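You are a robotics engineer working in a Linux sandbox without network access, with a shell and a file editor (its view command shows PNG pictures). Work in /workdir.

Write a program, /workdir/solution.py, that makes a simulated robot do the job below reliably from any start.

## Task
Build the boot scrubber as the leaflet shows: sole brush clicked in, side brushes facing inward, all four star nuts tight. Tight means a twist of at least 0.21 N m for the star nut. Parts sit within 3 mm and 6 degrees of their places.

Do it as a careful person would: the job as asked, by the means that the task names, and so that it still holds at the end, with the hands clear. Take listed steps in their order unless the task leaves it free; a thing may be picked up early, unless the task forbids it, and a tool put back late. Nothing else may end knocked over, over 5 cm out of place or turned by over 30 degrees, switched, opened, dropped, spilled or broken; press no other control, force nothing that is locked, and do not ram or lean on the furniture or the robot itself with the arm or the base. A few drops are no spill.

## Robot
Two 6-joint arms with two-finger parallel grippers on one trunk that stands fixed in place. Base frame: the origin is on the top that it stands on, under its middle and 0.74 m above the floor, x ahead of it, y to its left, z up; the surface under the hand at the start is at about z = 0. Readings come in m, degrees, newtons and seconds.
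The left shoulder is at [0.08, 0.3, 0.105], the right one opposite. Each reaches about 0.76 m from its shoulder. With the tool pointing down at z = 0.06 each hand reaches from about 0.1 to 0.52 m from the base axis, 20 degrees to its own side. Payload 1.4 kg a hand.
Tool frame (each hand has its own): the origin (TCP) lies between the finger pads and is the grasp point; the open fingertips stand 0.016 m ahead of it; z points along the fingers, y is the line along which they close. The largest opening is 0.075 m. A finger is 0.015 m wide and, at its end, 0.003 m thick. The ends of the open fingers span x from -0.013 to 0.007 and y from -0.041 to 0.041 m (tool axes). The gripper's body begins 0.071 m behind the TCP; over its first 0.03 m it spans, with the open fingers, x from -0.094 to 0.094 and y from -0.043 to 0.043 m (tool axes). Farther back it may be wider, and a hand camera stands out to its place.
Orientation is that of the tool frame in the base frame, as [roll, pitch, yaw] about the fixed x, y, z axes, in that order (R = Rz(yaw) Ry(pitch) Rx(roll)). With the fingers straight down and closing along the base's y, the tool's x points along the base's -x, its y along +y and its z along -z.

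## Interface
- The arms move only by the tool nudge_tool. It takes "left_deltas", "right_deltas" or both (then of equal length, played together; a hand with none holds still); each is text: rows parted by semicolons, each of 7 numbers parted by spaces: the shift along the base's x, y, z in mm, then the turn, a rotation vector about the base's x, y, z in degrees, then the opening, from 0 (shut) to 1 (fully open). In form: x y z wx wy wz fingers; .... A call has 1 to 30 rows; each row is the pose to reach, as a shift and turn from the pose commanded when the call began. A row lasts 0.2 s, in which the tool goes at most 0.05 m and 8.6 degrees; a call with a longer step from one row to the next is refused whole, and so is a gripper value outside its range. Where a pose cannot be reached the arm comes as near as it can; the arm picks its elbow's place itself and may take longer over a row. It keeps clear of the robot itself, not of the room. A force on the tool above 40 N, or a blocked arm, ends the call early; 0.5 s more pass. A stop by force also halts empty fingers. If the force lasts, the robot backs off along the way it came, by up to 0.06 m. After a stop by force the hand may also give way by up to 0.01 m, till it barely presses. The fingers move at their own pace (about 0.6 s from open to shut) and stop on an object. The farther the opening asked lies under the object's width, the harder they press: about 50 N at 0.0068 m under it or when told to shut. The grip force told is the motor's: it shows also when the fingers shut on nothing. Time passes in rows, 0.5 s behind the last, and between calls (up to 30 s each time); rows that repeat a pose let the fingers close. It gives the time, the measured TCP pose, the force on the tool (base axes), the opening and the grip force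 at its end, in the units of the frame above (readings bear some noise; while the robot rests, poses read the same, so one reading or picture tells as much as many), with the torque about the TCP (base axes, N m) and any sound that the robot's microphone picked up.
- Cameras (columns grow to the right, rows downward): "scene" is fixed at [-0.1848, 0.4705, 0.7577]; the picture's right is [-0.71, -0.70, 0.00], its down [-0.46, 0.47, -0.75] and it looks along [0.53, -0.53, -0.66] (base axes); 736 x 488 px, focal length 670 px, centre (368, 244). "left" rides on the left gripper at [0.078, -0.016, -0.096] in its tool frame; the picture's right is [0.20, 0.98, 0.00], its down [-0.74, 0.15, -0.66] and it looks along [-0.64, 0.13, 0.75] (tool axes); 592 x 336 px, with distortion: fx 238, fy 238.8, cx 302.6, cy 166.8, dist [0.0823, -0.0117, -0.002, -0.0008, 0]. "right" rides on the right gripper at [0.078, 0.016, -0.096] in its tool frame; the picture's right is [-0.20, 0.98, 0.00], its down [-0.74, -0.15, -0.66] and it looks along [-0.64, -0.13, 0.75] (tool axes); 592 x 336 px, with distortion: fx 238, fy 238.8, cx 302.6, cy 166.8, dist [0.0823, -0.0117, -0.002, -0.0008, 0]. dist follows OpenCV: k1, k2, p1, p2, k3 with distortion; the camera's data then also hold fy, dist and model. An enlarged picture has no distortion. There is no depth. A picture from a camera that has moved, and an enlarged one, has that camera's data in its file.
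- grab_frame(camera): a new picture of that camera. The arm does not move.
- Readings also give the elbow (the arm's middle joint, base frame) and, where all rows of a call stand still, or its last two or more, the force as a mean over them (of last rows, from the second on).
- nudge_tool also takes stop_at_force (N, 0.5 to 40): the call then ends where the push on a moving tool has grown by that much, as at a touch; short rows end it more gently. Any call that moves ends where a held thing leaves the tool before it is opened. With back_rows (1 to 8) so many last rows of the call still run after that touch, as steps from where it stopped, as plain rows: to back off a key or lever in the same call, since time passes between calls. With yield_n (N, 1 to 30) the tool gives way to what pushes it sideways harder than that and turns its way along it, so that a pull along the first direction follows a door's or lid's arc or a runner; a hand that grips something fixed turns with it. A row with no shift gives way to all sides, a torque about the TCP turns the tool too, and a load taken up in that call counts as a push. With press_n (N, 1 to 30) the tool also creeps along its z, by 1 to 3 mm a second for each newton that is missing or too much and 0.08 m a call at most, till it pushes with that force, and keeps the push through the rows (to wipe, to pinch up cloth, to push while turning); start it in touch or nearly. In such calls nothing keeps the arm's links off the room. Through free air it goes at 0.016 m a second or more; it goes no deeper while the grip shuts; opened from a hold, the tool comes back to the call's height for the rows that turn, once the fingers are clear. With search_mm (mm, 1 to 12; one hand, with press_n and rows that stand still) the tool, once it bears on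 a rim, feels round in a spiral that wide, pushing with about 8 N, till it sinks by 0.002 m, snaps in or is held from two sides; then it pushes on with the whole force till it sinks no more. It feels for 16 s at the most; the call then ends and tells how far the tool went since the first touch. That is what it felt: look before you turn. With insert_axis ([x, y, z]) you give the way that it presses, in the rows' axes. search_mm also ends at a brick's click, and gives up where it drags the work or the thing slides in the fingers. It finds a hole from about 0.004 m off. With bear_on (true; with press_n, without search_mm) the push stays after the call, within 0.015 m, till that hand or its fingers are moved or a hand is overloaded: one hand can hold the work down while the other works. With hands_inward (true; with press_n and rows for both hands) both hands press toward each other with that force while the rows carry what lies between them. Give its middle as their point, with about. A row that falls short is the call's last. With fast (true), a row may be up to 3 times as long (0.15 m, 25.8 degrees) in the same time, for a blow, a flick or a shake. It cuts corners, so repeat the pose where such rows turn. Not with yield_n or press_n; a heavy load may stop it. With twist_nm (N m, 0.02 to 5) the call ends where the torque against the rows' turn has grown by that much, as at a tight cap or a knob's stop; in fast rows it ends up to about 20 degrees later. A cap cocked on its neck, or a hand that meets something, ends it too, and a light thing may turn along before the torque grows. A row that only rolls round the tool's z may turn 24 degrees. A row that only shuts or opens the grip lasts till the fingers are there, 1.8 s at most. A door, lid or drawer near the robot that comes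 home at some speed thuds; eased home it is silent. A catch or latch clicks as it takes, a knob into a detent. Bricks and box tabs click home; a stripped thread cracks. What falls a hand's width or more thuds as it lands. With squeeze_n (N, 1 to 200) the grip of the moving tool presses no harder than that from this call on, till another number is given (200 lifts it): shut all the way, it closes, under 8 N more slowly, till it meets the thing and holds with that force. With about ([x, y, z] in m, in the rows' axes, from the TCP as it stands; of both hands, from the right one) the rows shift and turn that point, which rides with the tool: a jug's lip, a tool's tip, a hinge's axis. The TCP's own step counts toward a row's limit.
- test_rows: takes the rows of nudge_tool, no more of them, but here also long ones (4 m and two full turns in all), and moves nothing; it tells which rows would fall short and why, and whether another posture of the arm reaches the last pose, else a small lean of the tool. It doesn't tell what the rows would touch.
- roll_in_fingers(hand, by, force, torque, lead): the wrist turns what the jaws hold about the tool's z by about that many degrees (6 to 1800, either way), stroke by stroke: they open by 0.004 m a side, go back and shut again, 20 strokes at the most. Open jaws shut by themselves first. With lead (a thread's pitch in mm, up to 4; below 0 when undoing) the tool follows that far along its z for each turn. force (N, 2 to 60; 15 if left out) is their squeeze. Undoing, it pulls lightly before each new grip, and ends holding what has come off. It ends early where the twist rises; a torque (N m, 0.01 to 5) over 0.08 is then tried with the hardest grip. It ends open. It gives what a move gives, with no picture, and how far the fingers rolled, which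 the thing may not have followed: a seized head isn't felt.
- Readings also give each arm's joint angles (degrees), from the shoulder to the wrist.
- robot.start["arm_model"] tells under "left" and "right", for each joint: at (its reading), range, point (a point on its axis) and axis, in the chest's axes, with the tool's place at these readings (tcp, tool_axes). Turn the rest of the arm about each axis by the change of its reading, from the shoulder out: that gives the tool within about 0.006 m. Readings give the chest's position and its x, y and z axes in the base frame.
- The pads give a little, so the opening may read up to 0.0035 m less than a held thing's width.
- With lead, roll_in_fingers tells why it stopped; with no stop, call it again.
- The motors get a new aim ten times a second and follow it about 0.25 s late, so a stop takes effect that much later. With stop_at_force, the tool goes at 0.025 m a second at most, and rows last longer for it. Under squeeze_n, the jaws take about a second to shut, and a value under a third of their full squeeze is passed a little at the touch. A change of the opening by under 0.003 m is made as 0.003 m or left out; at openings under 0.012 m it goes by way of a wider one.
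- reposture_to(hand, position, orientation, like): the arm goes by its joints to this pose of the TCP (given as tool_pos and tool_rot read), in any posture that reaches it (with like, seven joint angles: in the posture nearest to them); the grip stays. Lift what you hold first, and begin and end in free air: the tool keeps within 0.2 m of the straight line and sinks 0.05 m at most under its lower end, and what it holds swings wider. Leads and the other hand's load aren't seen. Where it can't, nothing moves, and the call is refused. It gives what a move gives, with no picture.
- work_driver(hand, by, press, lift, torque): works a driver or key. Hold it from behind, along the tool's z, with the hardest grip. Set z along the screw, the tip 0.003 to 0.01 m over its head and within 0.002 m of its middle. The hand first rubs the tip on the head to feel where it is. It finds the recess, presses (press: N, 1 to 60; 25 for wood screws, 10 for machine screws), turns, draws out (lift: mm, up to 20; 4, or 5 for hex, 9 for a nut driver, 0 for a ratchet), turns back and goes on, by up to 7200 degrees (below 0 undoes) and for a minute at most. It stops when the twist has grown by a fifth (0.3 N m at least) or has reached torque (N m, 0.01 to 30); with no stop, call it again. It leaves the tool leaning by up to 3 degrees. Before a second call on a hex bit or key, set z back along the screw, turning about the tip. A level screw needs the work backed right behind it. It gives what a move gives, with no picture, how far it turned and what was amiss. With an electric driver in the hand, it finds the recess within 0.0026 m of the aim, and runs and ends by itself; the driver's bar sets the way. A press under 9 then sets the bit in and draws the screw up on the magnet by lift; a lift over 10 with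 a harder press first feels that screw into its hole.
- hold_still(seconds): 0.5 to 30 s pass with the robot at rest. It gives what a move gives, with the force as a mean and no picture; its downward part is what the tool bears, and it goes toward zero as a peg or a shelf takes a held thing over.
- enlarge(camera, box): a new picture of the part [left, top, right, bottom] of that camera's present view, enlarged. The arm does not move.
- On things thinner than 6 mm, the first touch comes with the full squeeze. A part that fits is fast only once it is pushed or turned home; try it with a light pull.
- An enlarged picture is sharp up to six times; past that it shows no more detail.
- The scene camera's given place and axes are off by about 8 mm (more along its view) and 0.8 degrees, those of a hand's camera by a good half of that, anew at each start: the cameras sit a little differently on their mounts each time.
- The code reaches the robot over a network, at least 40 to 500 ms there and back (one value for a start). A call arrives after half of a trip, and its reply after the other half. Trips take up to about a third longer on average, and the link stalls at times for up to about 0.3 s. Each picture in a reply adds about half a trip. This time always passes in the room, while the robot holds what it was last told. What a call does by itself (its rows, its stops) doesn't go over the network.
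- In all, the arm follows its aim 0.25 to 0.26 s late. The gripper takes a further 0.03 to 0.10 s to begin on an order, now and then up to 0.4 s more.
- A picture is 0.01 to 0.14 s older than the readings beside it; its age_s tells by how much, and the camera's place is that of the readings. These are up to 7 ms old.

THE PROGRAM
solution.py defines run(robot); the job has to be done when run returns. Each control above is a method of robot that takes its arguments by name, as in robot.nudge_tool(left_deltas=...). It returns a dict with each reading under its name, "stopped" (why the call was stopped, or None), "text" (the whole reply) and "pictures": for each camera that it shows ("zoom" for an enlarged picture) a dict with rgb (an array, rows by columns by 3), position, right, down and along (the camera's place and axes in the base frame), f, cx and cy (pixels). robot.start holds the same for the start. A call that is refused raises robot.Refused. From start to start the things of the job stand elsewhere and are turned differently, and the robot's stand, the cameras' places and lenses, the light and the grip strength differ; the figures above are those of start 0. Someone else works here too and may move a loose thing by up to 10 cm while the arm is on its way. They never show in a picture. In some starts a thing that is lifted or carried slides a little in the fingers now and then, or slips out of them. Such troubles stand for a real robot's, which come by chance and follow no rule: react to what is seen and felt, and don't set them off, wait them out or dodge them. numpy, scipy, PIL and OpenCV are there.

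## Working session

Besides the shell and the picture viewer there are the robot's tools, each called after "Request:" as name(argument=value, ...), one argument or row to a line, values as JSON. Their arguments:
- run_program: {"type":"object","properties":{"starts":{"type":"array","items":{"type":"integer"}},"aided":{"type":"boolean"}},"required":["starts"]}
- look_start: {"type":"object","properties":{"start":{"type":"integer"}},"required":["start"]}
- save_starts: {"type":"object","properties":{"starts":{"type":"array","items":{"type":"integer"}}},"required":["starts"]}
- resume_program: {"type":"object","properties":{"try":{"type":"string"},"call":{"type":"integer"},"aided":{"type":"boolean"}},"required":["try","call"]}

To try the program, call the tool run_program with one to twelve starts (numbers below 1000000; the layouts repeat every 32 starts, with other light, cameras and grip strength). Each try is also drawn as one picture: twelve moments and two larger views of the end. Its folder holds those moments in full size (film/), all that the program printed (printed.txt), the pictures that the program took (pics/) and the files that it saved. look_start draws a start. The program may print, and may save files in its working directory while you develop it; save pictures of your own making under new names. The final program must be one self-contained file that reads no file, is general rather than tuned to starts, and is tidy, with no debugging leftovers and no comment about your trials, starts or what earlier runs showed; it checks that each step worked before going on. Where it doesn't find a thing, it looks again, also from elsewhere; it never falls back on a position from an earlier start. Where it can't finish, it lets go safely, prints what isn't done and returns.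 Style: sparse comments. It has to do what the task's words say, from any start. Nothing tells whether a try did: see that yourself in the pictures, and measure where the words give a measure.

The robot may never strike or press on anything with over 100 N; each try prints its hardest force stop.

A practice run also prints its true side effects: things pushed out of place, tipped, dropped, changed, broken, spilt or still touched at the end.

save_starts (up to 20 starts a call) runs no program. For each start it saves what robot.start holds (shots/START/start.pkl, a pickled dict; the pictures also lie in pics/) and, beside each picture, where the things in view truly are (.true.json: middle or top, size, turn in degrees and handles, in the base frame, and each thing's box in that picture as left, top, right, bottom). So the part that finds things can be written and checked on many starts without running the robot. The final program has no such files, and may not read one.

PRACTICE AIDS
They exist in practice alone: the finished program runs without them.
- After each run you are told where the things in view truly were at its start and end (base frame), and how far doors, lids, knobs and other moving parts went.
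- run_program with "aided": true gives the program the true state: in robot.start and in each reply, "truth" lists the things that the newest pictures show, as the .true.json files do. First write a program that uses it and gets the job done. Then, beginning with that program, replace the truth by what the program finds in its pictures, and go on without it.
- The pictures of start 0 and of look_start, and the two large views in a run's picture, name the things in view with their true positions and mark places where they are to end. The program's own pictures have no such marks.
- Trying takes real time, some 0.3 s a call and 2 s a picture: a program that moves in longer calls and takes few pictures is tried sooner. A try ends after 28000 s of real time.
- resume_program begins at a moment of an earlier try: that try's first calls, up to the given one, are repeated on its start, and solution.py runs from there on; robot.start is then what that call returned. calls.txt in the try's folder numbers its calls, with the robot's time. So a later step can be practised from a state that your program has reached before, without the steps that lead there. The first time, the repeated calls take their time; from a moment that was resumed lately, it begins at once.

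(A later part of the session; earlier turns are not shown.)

```bash
cd /workdir; cat dev/sum.sh; ls runs | tail -14
```

```text
#!/bin/bash
# dev/sum.sh NNN [pattern]
for r in /workdir/runs/$1_*; do echo "== $(basename $r)"; grep -E "${2:-TROUBLE|DETOUR|REJECTED|CRASH|Stopped|Not done|built|END|CPU|heard (thud|pop)|left the tool|Error}" $r/out.txt | cut -c1-${3:-150}; done
034_start203
034_start204
035_start205
035_start206
035_start207
035_start208
035_start209
035_start210
035_start211
035_start212
035_start213
035_start214
035_start215
035_start216
```

```bash
cd /workdir && rm -rf /tmp/src_036 && cp -r src /tmp/src_036 && cp solution.py /tmp/solution_036.py && md5sum solution.py
```

```text
a39f5660ad3b76c184224d63189cf871  solution.py
```

Request:
run_program(
  starts=[217,218,219,220,221,222,223,224,225,226,227,228],
  aided=false,
)

```text
start 217: the program ran to its end; ended at 1985 s after 798 calls; force stops 0; side effects: none; picture: runs/036_start217/film.png
truly, at the start (base frame, m): scrubber frame middle [0.278, 0.071, 0.058], turned -161.0 degrees; side brush middle [0.245, 0.482, 0.022], turned 162.0 degrees; side brush middle [0.26, -0.302, 0.022], turned -164.0 degrees; scraper bar middle [0.438, 0.368, 0.031], turned -124.0 degrees; spacer sleeve middle [0.56, 0.229, 0.019], turned -104.0 degrees; spacer sleeve middle [0.547, 0.277, 0.019], turned 118.0 degrees; spacer sleeve middle [0.479, -0.019, 0.028], turned 62.0 degrees; spacer sleeve middle [0.477, -0.101, 0.028], turned -74.0 degrees; sole brush middle [0.25, 0.3, 0.023], turned -83.0 degrees; star nut middle [0.557, -0.048, 0.009], turned -41.0 degrees; star nut middle [0.549, 0.14, 0.009], turned -56.0 degrees; star nut middle [0.454, -0.238, 0.009], turned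 105.0 degrees; slotted stand middle [0.438, 0.368, 0.013], turned -124.0 degrees; long peg board middle [0.482, 0.02, 0.01], turned -89.0 degrees; leaflet middle [0.695, 0.144, 0.133], turned -90.0 degrees
truly, at the end (base frame, m): scrubber frame middle [0.278, 0.071, 0.058], turned -161.0 degrees; side brush middle [0.204, 0.031, 0.076], turned 19.0 degrees; side brush middle [0.361, 0.082, 0.076], turned -161.0 degrees; scraper bar middle [0.248, 0.159, 0.039], turned -162.0 degrees; spacer sleeve middle [0.211, -0.032, 0.035], turned 51.0 degrees; spacer sleeve middle [0.172, 0.085, 0.035], turned 101.0 degrees; sole brush middle [0.282, 0.057, 0.039], turned -161.0 degrees; star nut middle [0.393, 0.029, 0.107], turned -51.0 degrees; star nut middle [0.211, -0.032, 0.107], turned 28.0 degrees; star nut middle [0.354, 0.146, 0.107], turned -98.0 degrees; star nut middle [0.172, 0.085, 0.107], turned 153.0 degrees; slotted stand middle [0.438, 0.368, 0.013], turned -125.0 degrees
The boot scrubber is built.

start 218: the program ran to its end; ended at 2035 s after 770 calls; force stops 0; side effects: none; picture: runs/036_start218/film.png
truly, at the start (base frame, m): scrubber frame middle [0.271, 0.145, 0.058], turned 172.0 degrees; side brush middle [0.257, 0.555, 0.022], turned -79.0 degrees; side brush middle [0.193, -0.1, 0.022], turned 67.0 degrees; scraper bar middle [0.476, 0.429, 0.031], turned -117.0 degrees; spacer sleeve middle [0.492, 0.205, 0.028], turned -119.0 degrees; spacer sleeve middle [0.387, 0.468, 0.019], turned -107.0 degrees; spacer sleeve middle [0.461, -0.212, 0.019], turned 128.0 degrees; spacer sleeve middle [0.387, -0.028, 0.019], turned -124.0 degrees; sole brush middle [0.272, 0.431, 0.023], turned -118.0 degrees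; star nut middle [0.571, -0.049, 0.009], turned -3.0 degrees; star nut middle [0.304, -0.208, 0.009], turned -169.0 degrees; star nut middle [0.547, 0.066, 0.009], turned 37.0 degrees; star nut middle [0.32, -0.037, 0.009], turned 84.0 degrees; slotted stand middle [0.476, 0.429, 0.013], turned -117.0 degrees; long peg board middle [0.494, 0.072, 0.01], turned -89.0 degrees; leaflet middle [0.688, 0.21, 0.133], turned -92.0 degrees
truly, at the end (base frame, m): scrubber frame middle [0.271, 0.145, 0.058], turned 172.0 degrees; side brush middle [0.351, 0.118, 0.076], turned 172.0 degrees; side brush middle [0.187, 0.141, 0.076], turned -8.0 degrees; scraper bar middle [0.284, 0.237, 0.039], turned 172.0 degrees; spacer sleeve middle [0.373, 0.179, 0.035], turned -136.0 degrees; spacer sleeve middle [0.356, 0.056, 0.035], turned 116.0 degrees; spacer sleeve middle [0.165, 0.082, 0.035], turned -159.0 degrees; spacer sleeve middle [0.182, 0.205, 0.035], turned -130.0 degrees; sole brush middle [0.269, 0.13, 0.039], turned 172.0 degrees; star nut middle [0.183, 0.205, 0.107], turned 0.0 degrees; star nut middle [0.166, 0.082, 0.107], turned -151.0 degrees; star nut middle [0.356, 0.056, 0.107], turned -26.0 degrees; star nut middle [0.373, 0.179, 0.107], turned 53.0 degrees; yellow peg arm middle [0.246, -0.924, 0.045], turned 0.0 degrees
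The boot scrubber is built.

start 219: the program ran to its end; ended at 2018 s after 790 calls; force stops 0; side effects: none; picture: runs/036_start219/film.png
truly, at the start (base frame, m): scrubber frame middle [0.196, -0.07, 0.058], turned 174.0 degrees; side brush middle [0.245, 0.301, 0.022], turned 100.0 degrees; side brush middle [0.225, -0.355, 0.022], turned -93.0 degrees; scraper bar middle [0.501, 0.156, 0.031], turned -105.0 degrees; spacer sleeve middle [0.363, -0.317, 0.019], turned -179.0 degrees; spacer sleeve middle [0.248, -0.292, 0.019], turned 73.0 degrees; spacer sleeve middle [0.381, 0.081, 0.019], turned 48.0 degrees; spacer sleeve middle [0.521, -0.491, 0.019], turned 83.0 degrees; sole brush middle [0.233, 0.166, 0.023], turned -87.0 degrees; star nut middle [0.347, -0.483, 0.009], turned 119.0 degrees; star nut middle [0.418, -0.201, 0.009], turned 29.0 degrees; star nut middle [0.366, -0.273, 0.009], turned -11.0 degrees; star nut middle [0.531, 0.013, 0.009], turned 140.0 degrees; long peg board middle [0.5, -0.24, 0.01], turned -90.0 degrees; slotted stand middle [0.501, 0.156, 0.013], turned -105.0 degrees; leaflet middle [0.696, 0.012, 0.133], turned -91.0 degrees
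truly, at the end (base frame, m): scrubber frame middle [0.196, -0.07, 0.058], turned 174.0 degrees; side brush middle [0.112, -0.077, 0.076], turned -6.0 degrees; side brush middle [0.277, -0.093, 0.076], turned 174.0 degrees; scraper bar middle [0.205, 0.023, 0.039], turned -5.0 degrees; spacer sleeve middle [0.105, -0.014, 0.035], turned -64.0 degrees; spacer sleeve middle [0.284, -0.157, 0.035], turned -174.0 degrees; spacer sleeve middle [0.093, -0.138, 0.035], turned -36.0 degrees; sole brush middle [0.195, -0.085, 0.039], turned 174.0 degrees; star nut middle [0.297, -0.033, 0.107], turned -177.0 degrees; star nut middle [0.284, -0.156, 0.107], turned 28.0 degrees; star nut middle [0.106, -0.014, 0.107], turned -1.0 degrees; star nut middle [0.093, -0.137, 0.107], turned 60.0 degrees
The boot scrubber is built.

start 220: the program ran to its end; ended at 1644 s after 725 calls; force stops 0; side effects: none; picture: runs/036_start220/film.png
truly, at the start (base frame, m): scrubber frame middle [0.301, 0.048, 0.058], turned 2.0 degrees; side brush middle [0.22, 0.491, 0.022], turned 43.0 degrees; side brush middle [0.208, -0.201, 0.022], turned -149.0 degrees; scraper bar middle [0.523, 0.374, 0.031], turned -104.0 degrees; spacer sleeve middle [0.39, -0.095, 0.019], turned 101.0 degrees; spacer sleeve middle [0.544, 0.24, 0.019], turned -66.0 degrees; spacer sleeve middle [0.508, -0.153, 0.028], turned 108.0 degrees; spacer sleeve middle [0.535, 0.155, 0.019], turned 7.0 degrees; sole brush middle [0.319, 0.268, 0.023], turned -53.0 degrees; star nut middle [0.37, -0.199, 0.009], turned -126.0 degrees; star nut middle [0.493, 0.225, 0.009], turned 85.0 degrees; star nut middle [0.533, 0.088, 0.01], turned -46.0 degrees; star nut middle [0.344, -0.327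, 0.009], turned -178.0 degrees; slotted stand middle [0.523, 0.374, 0.013], turned -104.0 degrees; long peg board middle [0.51, -0.084, 0.01], turned -85.0 degrees; leaflet middle [0.688, 0.076, 0.133], turned -88.0 degrees
truly, at the end (base frame, m): scrubber frame middle [0.301, 0.048, 0.058], turned 2.0 degrees; side brush middle [0.217, 0.059, 0.076], turned 2.0 degrees; side brush middle [0.383, 0.066, 0.076], turned -178.0 degrees; scraper bar middle [0.304, -0.046, 0.039], turned -178.0 degrees; spacer sleeve middle [0.399, 0.004, 0.035], turned 124.0 degrees; sole brush middle [0.3, 0.063, 0.039], turned -178.0 degrees; star nut middle [0.202, 0.121, 0.107], turned -91.0 degrees; star nut middle [0.394, 0.128, 0.107], turned 35.0 degrees; star nut middle [0.398, 0.004, 0.107], turned -41.0 degrees; star nut middle [0.206, -0.003, 0.107], turned -142.0 degrees
The boot scrubber is built.

start 221: the program ran to its end; ended at 1891 s after 730 calls; force stops 0; side effects: none; picture: runs/036_start221/film.png
truly, at the start (base frame, m): scrubber frame middle [0.314, 0.31, 0.058], turned -92.0 degrees; side brush middle [0.083, 0.5, 0.022], turned 35.0 degrees; side brush middle [0.296, -0.044, 0.022], turned 22.0 degrees; scraper bar middle [0.494, 0.615, 0.031], turned -65.0 degrees; spacer sleeve middle [0.377, 0.478, 0.019], turned -113.0 degrees; spacer sleeve middle [0.43, 0.013, 0.019], turned 172.0 degrees; spacer sleeve middle [0.309, 0.113, 0.019], turned -120.0 degrees; spacer sleeve middle [0.536, 0.111, 0.028], turned -11.0 degrees; sole brush middle [0.264, 0.536, 0.023], turned -75.0 degrees; star nut middle [0.397, 0.102, 0.009], turned -32.0 degrees; star nut middle [0.484, 0.194, 0.018], turned 153.0 degrees; star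 nut middle [0.147, 0.149, 0.009], turned -119.0 degrees; star nut middle [0.53, 0.28, 0.018], turned -157.0 degrees; long peg board middle [0.51, 0.143, 0.01], turned -88.0 degrees; leaflet middle [0.674, 0.277, 0.133], turned -88.0 degrees; slotted stand middle [0.494, 0.615, 0.013], turned -65.0 degrees
truly, at the end (base frame, m): scrubber frame middle [0.314, 0.31, 0.058], turned -92.0 degrees; side brush middle [0.332, 0.392, 0.076], turned -92.0 degrees; side brush middle [0.326, 0.227, 0.076], turned 88.0 degrees; scraper bar middle [0.221, 0.312, 0.039], turned -92.0 degrees; spacer sleeve middle [0.269, 0.407, 0.035], turned -144.0 degrees; spacer sleeve middle [0.393, 0.403, 0.035], turned -120.0 degrees; spacer sleeve middle [0.264, 0.216, 0.035], turned -69.0 degrees; spacer sleeve middle [0.388, 0.212, 0.035], turned -10.0 degrees; sole brush middle [0.329, 0.31, 0.039], turned -91.0 degrees; star nut middle [0.264, 0.215, 0.107], turned -63.0 degrees; star nut middle [0.388, 0.212, 0.107], turned 91.0 degrees; star nut middle [0.269, 0.407, 0.107], turned -135.0 degrees; star nut middle [0.393, 0.404, 0.107], turned -162.0 degrees; yellow peg arm middle [0.246, -0.824, 0.045], turned 0.0 degrees; arm rack middle [0.22, -0.89, 0.034], turned -90.0 degrees; slotted stand middle [0.499, 0.617, 0.013], turned -65.0 degrees
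The boot scrubber is built.

start 222: the program ran to its end; ended at 1845 s after 779 calls; force stops 0; side effects: none; picture: runs/036_start222/film.png
truly, at the start (base frame, m): scrubber frame middle [0.299, -0.091, 0.058], turned -87.0 degrees; side brush middle [0.225, 0.275, 0.022], turned -32.0 degrees; side brush middle [0.354, -0.442, 0.022], turned 4.0 degrees; scraper bar middle [0.465, 0.239, 0.031], turned -107.0 degrees; spacer sleeve middle [0.52, 0.083, 0.019], turned 12.0 degrees; spacer sleeve middle [0.461, 0.066, 0.019], turned -86.0 degrees; spacer sleeve middle [0.482, -0.413, 0.028], turned 123.0 degrees; spacer sleeve middle [0.555, -0.435, 0.008], turned -94.0 degrees; sole brush middle [0.192, 0.122, 0.023], turned -82.0 degrees; star nut middle [0.402, 0.109, 0.009], turned -128.0 degrees; star nut middle [0.337, -0.273, 0.009], turned 22.0 degrees; star nut middle [0.414, -0.301, 0.009], turned -75.0 degrees; star nut middle [0.589, -0.373, 0.009], turned 5.0 degrees; slotted stand middle [0.465, 0.239, 0.013], turned -107.0 degrees; long peg board middle [0.5, -0.24, 0.01], turned -90.0 degrees; leaflet middle [0.689, -0.042, 0.133], turned -88.0 degrees
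truly, at the end (base frame, m): scrubber frame middle [0.299, -0.091, 0.058], turned -87.0 degrees; side brush middle [0.309, -0.008, 0.076], turned -87.0 degrees; side brush middle [0.317, -0.173, 0.076], turned 93.0 degrees; scraper bar middle [0.206, -0.095, 0.039], turned 93.0 degrees; spacer sleeve middle [0.246, 0.002, 0.035], turned -68.0 degrees; spacer sleeve middle [0.37, 0.009, 0.035], turned -73.0 degrees; spacer sleeve middle [0.38, -0.183, 0.035], turned 151.0 degrees; spacer sleeve middle [0.257, -0.19, 0.035], turned -120.0 degrees; sole brush middle [0.313, -0.091, 0.039], turned -87.0 degrees; star nut middle [0.246, 0.002, 0.107], turned 178.0 degrees; star nut middle [0.256, -0.19, 0.107], turned -7.0 degrees; star nut middle [0.38, -0.183, 0.107], turned -84.0 degrees; star nut middle [0.37, 0.008, 0.107], turned 26.0 degrees
The boot scrubber is built.

start 223: the program ran to its end; ended at 1873 s after 800 calls; force stops 0; side effects: none; picture: runs/036_start223/film.png
truly, at the start (base frame, m): scrubber frame middle [0.283, -0.007, 0.058], turned -99.0 degrees; side brush middle [0.305, 0.282, 0.022], turned 55.0 degrees; side brush middle [0.29, -0.218, 0.022], turned -87.0 degrees; scraper bar middle [0.456, 0.31, 0.031], turned -97.0 degrees; spacer sleeve middle [0.533, 0.343, 0.019], turned 112.0 degrees; spacer sleeve middle [0.194, 0.169, 0.019], turned -107.0 degrees; spacer sleeve middle [0.529, 0.129, 0.019], turned 5.0 degrees; spacer sleeve middle [0.442, 0.089, 0.008], turned 58.0 degrees; sole brush middle [0.297, 0.445, 0.023], turned -55.0 degrees; star nut middle [0.447, -0.396, 0.009], turned -136.0 degrees; star nut middle [0.548, -0.066, 0.009], turned 95.0 degrees; star nut middle [0.613, -0.347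, 0.009], turned -173.0 degrees; slotted stand middle [0.456, 0.31, 0.013], turned -97.0 degrees; long peg board middle [0.482, -0.144, 0.01], turned -92.0 degrees; leaflet middle [0.686, 0.013, 0.133], turned -90.0 degrees
truly, at the end (base frame, m): scrubber frame middle [0.283, -0.007, 0.058], turned -99.0 degrees; side brush middle [0.285, -0.091, 0.076], turned 81.0 degrees; side brush middle [0.31, 0.072, 0.076], turned -98.0 degrees; scraper bar middle [0.19, 0.006, 0.039], turned 81.0 degrees; spacer sleeve middle [0.25, 0.094, 0.035], turned -147.0 degrees; spacer sleeve middle [0.344, -0.114, 0.035], turned -139.0 degrees; sole brush middle [0.297, -0.009, 0.039], turned -98.0 degrees; star nut middle [0.344, -0.114, 0.107], turned 35.0 degrees; star nut middle [0.25, 0.095, 0.107], turned -66.0 degrees; star nut middle [0.373, 0.076, 0.107], turned -165.0 degrees
The boot scrubber is built.

start 224: the program ran to its end; ended at 2301 s after 863 calls; force stops 0; side effects: none; picture: runs/036_start224/film.png
truly, at the start (base frame, m): scrubber frame middle [0.278, -0.063, 0.058], turned 108.0 degrees; side brush middle [0.288, 0.276, 0.022], turned -77.0 degrees; side brush middle [0.229, -0.37, 0.022], turned -177.0 degrees; scraper bar middle [0.45, 0.281, 0.031], turned -78.0 degrees; spacer sleeve middle [0.528, 0.278, 0.019], turned 0.0 degrees; spacer sleeve middle [0.452, 0.12, 0.019], turned -143.0 degrees; spacer sleeve middle [0.306, -0.331, 0.019], turned -34.0 degrees; spacer sleeve middle [0.603, -0.33, 0.019], turned 88.0 degrees; sole brush middle [0.263, 0.161, 0.023], turned -82.0 degrees; star nut middle [0.544, -0.175, 0.009], turned 171.0 degrees; star nut middle [0.634, -0.378, 0.009], turned 60.0 degrees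; star nut middle [0.322, -0.262, 0.009], turned 54.0 degrees; star nut middle [0.472, -0.411, 0.012], turned 101.0 degrees; slotted stand middle [0.45, 0.281, 0.013], turned -78.0 degrees; long peg board middle [0.5, -0.19, 0.01], turned -90.0 degrees; leaflet middle [0.684, -0.067, 0.133], turned -91.0 degrees
truly, at the end (base frame, m): scrubber frame middle [0.278, -0.063, 0.058], turned 108.0 degrees; side brush middle [0.238, 0.011, 0.076], turned -72.0 degrees; side brush middle [0.291, -0.146, 0.076], turned 108.0 degrees; scraper bar middle [0.366, -0.034, 0.039], turned -72.0 degrees; spacer sleeve middle [0.235, -0.178, 0.035], turned -74.0 degrees; spacer sleeve middle [0.293, 0.043, 0.035], turned 164.0 degrees; spacer sleeve middle [0.353, -0.139, 0.035], turned 12.0 degrees; spacer sleeve middle [0.175, 0.004, 0.035], turned 149.0 degrees; sole brush middle [0.264, -0.068, 0.039], turned 108.0 degrees; star nut middle [0.353, -0.14, 0.107], turned 167.0 degrees; star nut middle [0.176, 0.004, 0.107], turned 92.0 degrees; star nut middle [0.235, -0.178, 0.107], turned 38.0 degrees; star nut middle [0.293, 0.043, 0.107], turned -136.0 degrees
The boot scrubber is built.

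start 225: the program ran to its end; ended at 1902 s after 783 calls; force stops 0; side effects: none; picture: runs/036_start225/film.png
truly, at the start (base frame, m): scrubber frame middle [0.306, -0.008, 0.058], turned -179.0 degrees; side brush middle [0.32, 0.395, 0.022], turned 160.0 degrees; side brush middle [0.23, -0.283, 0.022], turned 62.0 degrees; scraper bar middle [0.495, 0.293, 0.031], turned -84.0 degrees; spacer sleeve middle [0.332, -0.168, 0.019], turned 93.0 degrees; spacer sleeve middle [0.509, -0.26, 0.028], turned -171.0 degrees; spacer sleeve middle [0.432, 0.167, 0.019], turned -88.0 degrees; spacer sleeve middle [0.13, -0.078, 0.019], turned -117.0 degrees; sole brush middle [0.226, 0.192, 0.023], turned -87.0 degrees; star nut middle [0.479, 0.149, 0.009], turned -30.0 degrees; star nut middle [0.414, -0.356, 0.009], turned -177.0 degrees; star nut middle [0.614, -0.264, 0.009], turned 161.0 degrees; star nut middle [0.554, -0.208, 0.009], turned -2.0 degrees; slotted stand middle [0.495, 0.293, 0.013], turned -84.0 degrees; long peg board middle [0.5, -0.14, 0.01], turned -90.0 degrees; leaflet middle [0.684, 0.0, 0.133], turned -90.0 degrees
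truly, at the end (base frame, m): scrubber frame middle [0.306, -0.008, 0.058], turned -179.0 degrees; side brush middle [0.223, -0.023, 0.076], turned 1.0 degrees; side brush middle [0.389, -0.02, 0.076], turned -179.0 degrees; scraper bar middle [0.304, 0.086, 0.039], turned 1.0 degrees; spacer sleeve middle [0.209, 0.039, 0.035], turned 173.0 degrees; spacer sleeve middle [0.401, 0.041, 0.035], turned -147.0 degrees; sole brush middle [0.306, -0.022, 0.039], turned -179.0 degrees; star nut middle [0.209, 0.038, 0.107], turned -98.0 degrees; star nut middle [0.211, -0.086, 0.107], turned -142.0 degrees; star nut middle [0.401, 0.041, 0.107], turned 158.0 degrees; star nut middle [0.403, -0.083, 0.107], turned -15.0 degrees
The boot scrubber is built.

start 226: the program ran to its end; ended at 1830 s after 756 calls; force stops 0; side effects: none; picture: runs/036_start226/film.png
truly, at the start (base frame, m): scrubber frame middle [0.218, 0.091, 0.058], turned 4.0 degrees; side brush middle [0.273, 0.45, 0.022], turned 124.0 degrees; side brush middle [0.198, -0.17, 0.022], turned -168.0 degrees; scraper bar middle [0.466, 0.326, 0.031], turned -92.0 degrees; spacer sleeve middle [0.357, -0.097, 0.019], turned -156.0 degrees; spacer sleeve middle [0.427, 0.177, 0.019], turned -84.0 degrees; spacer sleeve middle [0.38, -0.014, 0.019], turned -60.0 degrees; spacer sleeve middle [0.521, -0.22, 0.028], turned -109.0 degrees; sole brush middle [0.252, 0.313, 0.023], turned -79.0 degrees; star nut middle [0.478, 0.0, 0.018], turned -38.0 degrees; star nut middle [0.463, -0.295, 0.009], turned 3.0 degrees; star nut middle [0.558, 0.023, 0.009], turned 36.0 degrees; star nut middle [0.408, -0.259, 0.009], turned 2.0 degrees; slotted stand middle [0.466, 0.326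, 0.013], turned -92.0 degrees; long peg board middle [0.5, -0.04, 0.01], turned -90.0 degrees; leaflet middle [0.701, 0.198, 0.133], turned -90.0 degrees
truly, at the end (base frame, m): scrubber frame middle [0.218, 0.091, 0.058], turned 4.0 degrees; side brush middle [0.134, 0.1, 0.076], turned 4.0 degrees; side brush middle [0.299, 0.113, 0.076], turned -176.0 degrees; scraper bar middle [0.225, -0.002, 0.039], turned -176.0 degrees; spacer sleeve middle [0.116, 0.161, 0.035], turned 17.0 degrees; sole brush middle [0.217, 0.106, 0.039], turned -175.0 degrees; star nut middle [0.308, 0.175, 0.107], turned -39.0 degrees; star nut middle [0.116, 0.16, 0.107], turned 63.0 degrees; star nut middle [0.317, 0.051, 0.107], turned -69.0 degrees; star nut middle [0.126, 0.037, 0.107], turned 37.0 degrees
The boot scrubber is built.

start 227: the program ran to its end; ended at 281 s after 138 calls; force stops 0; side effects: none; picture: runs/036_start227/film.png
truly, at the start (base frame, m): scrubber frame middle [0.243, 0.03, 0.058], turned -169.0 degrees; side brush middle [0.215, 0.371, 0.022], turned 137.0 degrees; side brush middle [0.332, -0.29, 0.022], turned -34.0 degrees; scraper bar middle [0.476, 0.201, 0.031], turned -103.0 degrees; spacer sleeve middle [0.447, -0.039, 0.019], turned 97.0 degrees; spacer sleeve middle [0.435, -0.097, 0.019], turned -145.0 degrees; spacer sleeve middle [0.375, -0.159, 0.019], turned 113.0 degrees; spacer sleeve middle [0.426, -0.168, 0.019], turned 121.0 degrees; sole brush middle [0.374, 0.337, 0.023], turned -4.0 degrees; star nut middle [0.552, 0.09, 0.009], turned -41.0 degrees; star nut middle [0.597, -0.151, 0.009], turned -101.0 degrees; star nut middle [0.426, 0.04, 0.009], turned 36.0 degrees; star nut middle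 [0.094, -0.173, 0.009], turned 29.0 degrees; slotted stand middle [0.476, 0.201, 0.013], turned -103.0 degrees; long peg board middle [0.5, -0.14, 0.01], turned -90.0 degrees; leaflet middle [0.697, 0.102, 0.133], turned -89.0 degrees
truly, at the end (base frame, m): scrubber frame middle [0.243, 0.03, 0.058], turned -169.0 degrees; side brush middle [0.215, 0.371, 0.022], turned 137.0 degrees; side brush middle [0.332, -0.29, 0.022], turned -34.0 degrees; scraper bar middle [0.476, 0.201, 0.031], turned -103.0 degrees; spacer sleeve middle [0.447, -0.039, 0.019], turned 97.0 degrees; spacer sleeve middle [0.435, -0.097, 0.019], turned -145.0 degrees; spacer sleeve middle [0.375, -0.159, 0.019], turned 113.0 degrees; spacer sleeve middle [0.426, -0.168, 0.019], turned 121.0 degrees; sole brush middle [0.374, 0.337, 0.023], turned -4.0 degrees; star nut middle [0.552, 0.09, 0.009], turned -41.0 degrees; star nut middle [0.597, -0.151, 0.009], turned -101.0 degrees; star nut middle [0.426, 0.04, 0.009], turned 36.0 degrees; star nut middle [0.094, -0.173, 0.009], turned 29.0 degrees
Stopped: no free way for the left arm
Not done: 1 sole brush not in place; 1 scraper bar not in place; 4 sleeve not in place; 2 side brush not in place; 4 nut not in place; the sole brush isn't clicked in; 4 nut not tight

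start 228: the program ran to its end; ended at 1437 s after 612 calls; force stops 0; side effects: none; picture: runs/036_start228/film.png
truly, at the start (base frame, m): scrubber frame middle [0.356, 0.172, 0.058], turned -140.0 degrees; side brush middle [0.577, 0.403, 0.022], turned 168.0 degrees; side brush middle [0.151, 0.011, 0.022], turned -143.0 degrees; scraper bar middle [0.663, 0.253, 0.031], turned -135.0 degrees; spacer sleeve middle [0.172, 0.091, 0.019], turned 63.0 degrees; spacer sleeve middle [0.608, 0.064, 0.019], turned 170.0 degrees; spacer sleeve middle [0.406, -0.279, 0.019], turned -102.0 degrees; spacer sleeve middle [0.206, -0.27, 0.019], turned -19.0 degrees; sole brush middle [0.812, 0.203, 0.023], turned 164.0 degrees; star nut middle [0.224, -0.143, 0.009], turned -20.0 degrees; star nut middle [0.524, 0.106, 0.009], turned 21.0 degrees; star nut middle [0.324, -0.163, 0.018], turned -7.0 degrees; star nut middle [0.166, -0.111, 0.009], turned -74.0 degrees; long peg board middle [0.396, -0.099, 0.01], turned -135.0 degrees; slotted stand middle [0.663, 0.253, 0.013], turned -135.0 degrees; leaflet middle [0.655, -0.107, 0.133], turned -134.0 degrees
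truly, at the end (base frame, m): scrubber frame middle [0.356, 0.172, 0.058], turned -140.0 degrees; side brush middle [0.577, 0.403, 0.022], turned 168.0 degrees; side brush middle [0.151, 0.011, 0.022], turned -143.0 degrees; scraper bar middle [0.663, 0.253, 0.031], turned -135.0 degrees; spacer sleeve middle [0.172, 0.091, 0.019], turned 63.0 degrees; spacer sleeve middle [0.608, 0.064, 0.019], turned 170.0 degrees; spacer sleeve middle [0.406, -0.279, 0.019], turned -102.0 degrees; spacer sleeve middle [0.206, -0.27, 0.019], turned -19.0 degrees; sole brush middle [0.812, 0.203, 0.023], turned 164.0 degrees; star nut middle [0.224, -0.143, 0.009], turned -20.0 degrees; star nut middle [0.524, 0.106, 0.009], turned 21.0 degrees; star nut middle [0.324, -0.163, 0.018], turned -7.0 degrees; star nut middle [0.166, -0.111, 0.009], turned -74.0 degrees
Stopped: the sole brush can't be gripped where it lies
Not done: 1 sole brush not in place; 1 scraper bar not in place; 4 sleeve not in place; 2 side brush not in place; 4 nut not in place; the sole brush isn't clicked in; 4 nut not tight
```

```bash
cd /workdir; ls runs/036_start227; cut -c1-220 runs/036_start227/calls.txt | tail -45; grep -n "no free way" -r src
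```

```text
calls.txt
film
film.png
pics
printed.txt
solution.py
94 217.7 s nudge_tool
95 217.8 s grab_frame
96 217.9 s enlarge
97 230.9 s nudge_tool
98 231.7 s nudge_tool
99 231.8 s enlarge
100 233.8 s nudge_tool
101 234.6 s nudge_tool
102 234.7 s enlarge
103 236.6 s nudge_tool
104 237.4 s nudge_tool
105 237.5 s enlarge
106 239.4 s nudge_tool
107 240.2 s nudge_tool
108 240.4 s enlarge
109 242.9 s nudge_tool
110 243.7 s nudge_tool
111 243.8 s enlarge
112 246.4 s nudge_tool
113 247.2 s nudge_tool
114 247.3 s enlarge
115 249.6 s nudge_tool
116 250.4 s nudge_tool
117 250.5 s enlarge
118 253.0 s nudge_tool
119 253.8 s nudge_tool
120 254.0 s enlarge
121 256.5 s nudge_tool
122 257.3 s nudge_tool
123 257.4 s enlarge
124 260.0 s nudge_tool
125 260.8 s nudge_tool
126 260.9 s enlarge
127 263.6 s nudge_tool
128 264.4 s nudge_tool
129 264.5 s enlarge
130 267.0 s nudge_tool
131 267.8 s nudge_tool
132 267.9 s enlarge
133 270.4 s nudge_tool
134 271.2 s nudge_tool
135 278.4 s nudge_tool
136 279.2 s nudge_tool
137 280.0 s nudge_tool
138 280.8 s nudge_tool
src/f_cell.py:113:            raise Failed("no free way for the %s arm" % arm.hand)
```

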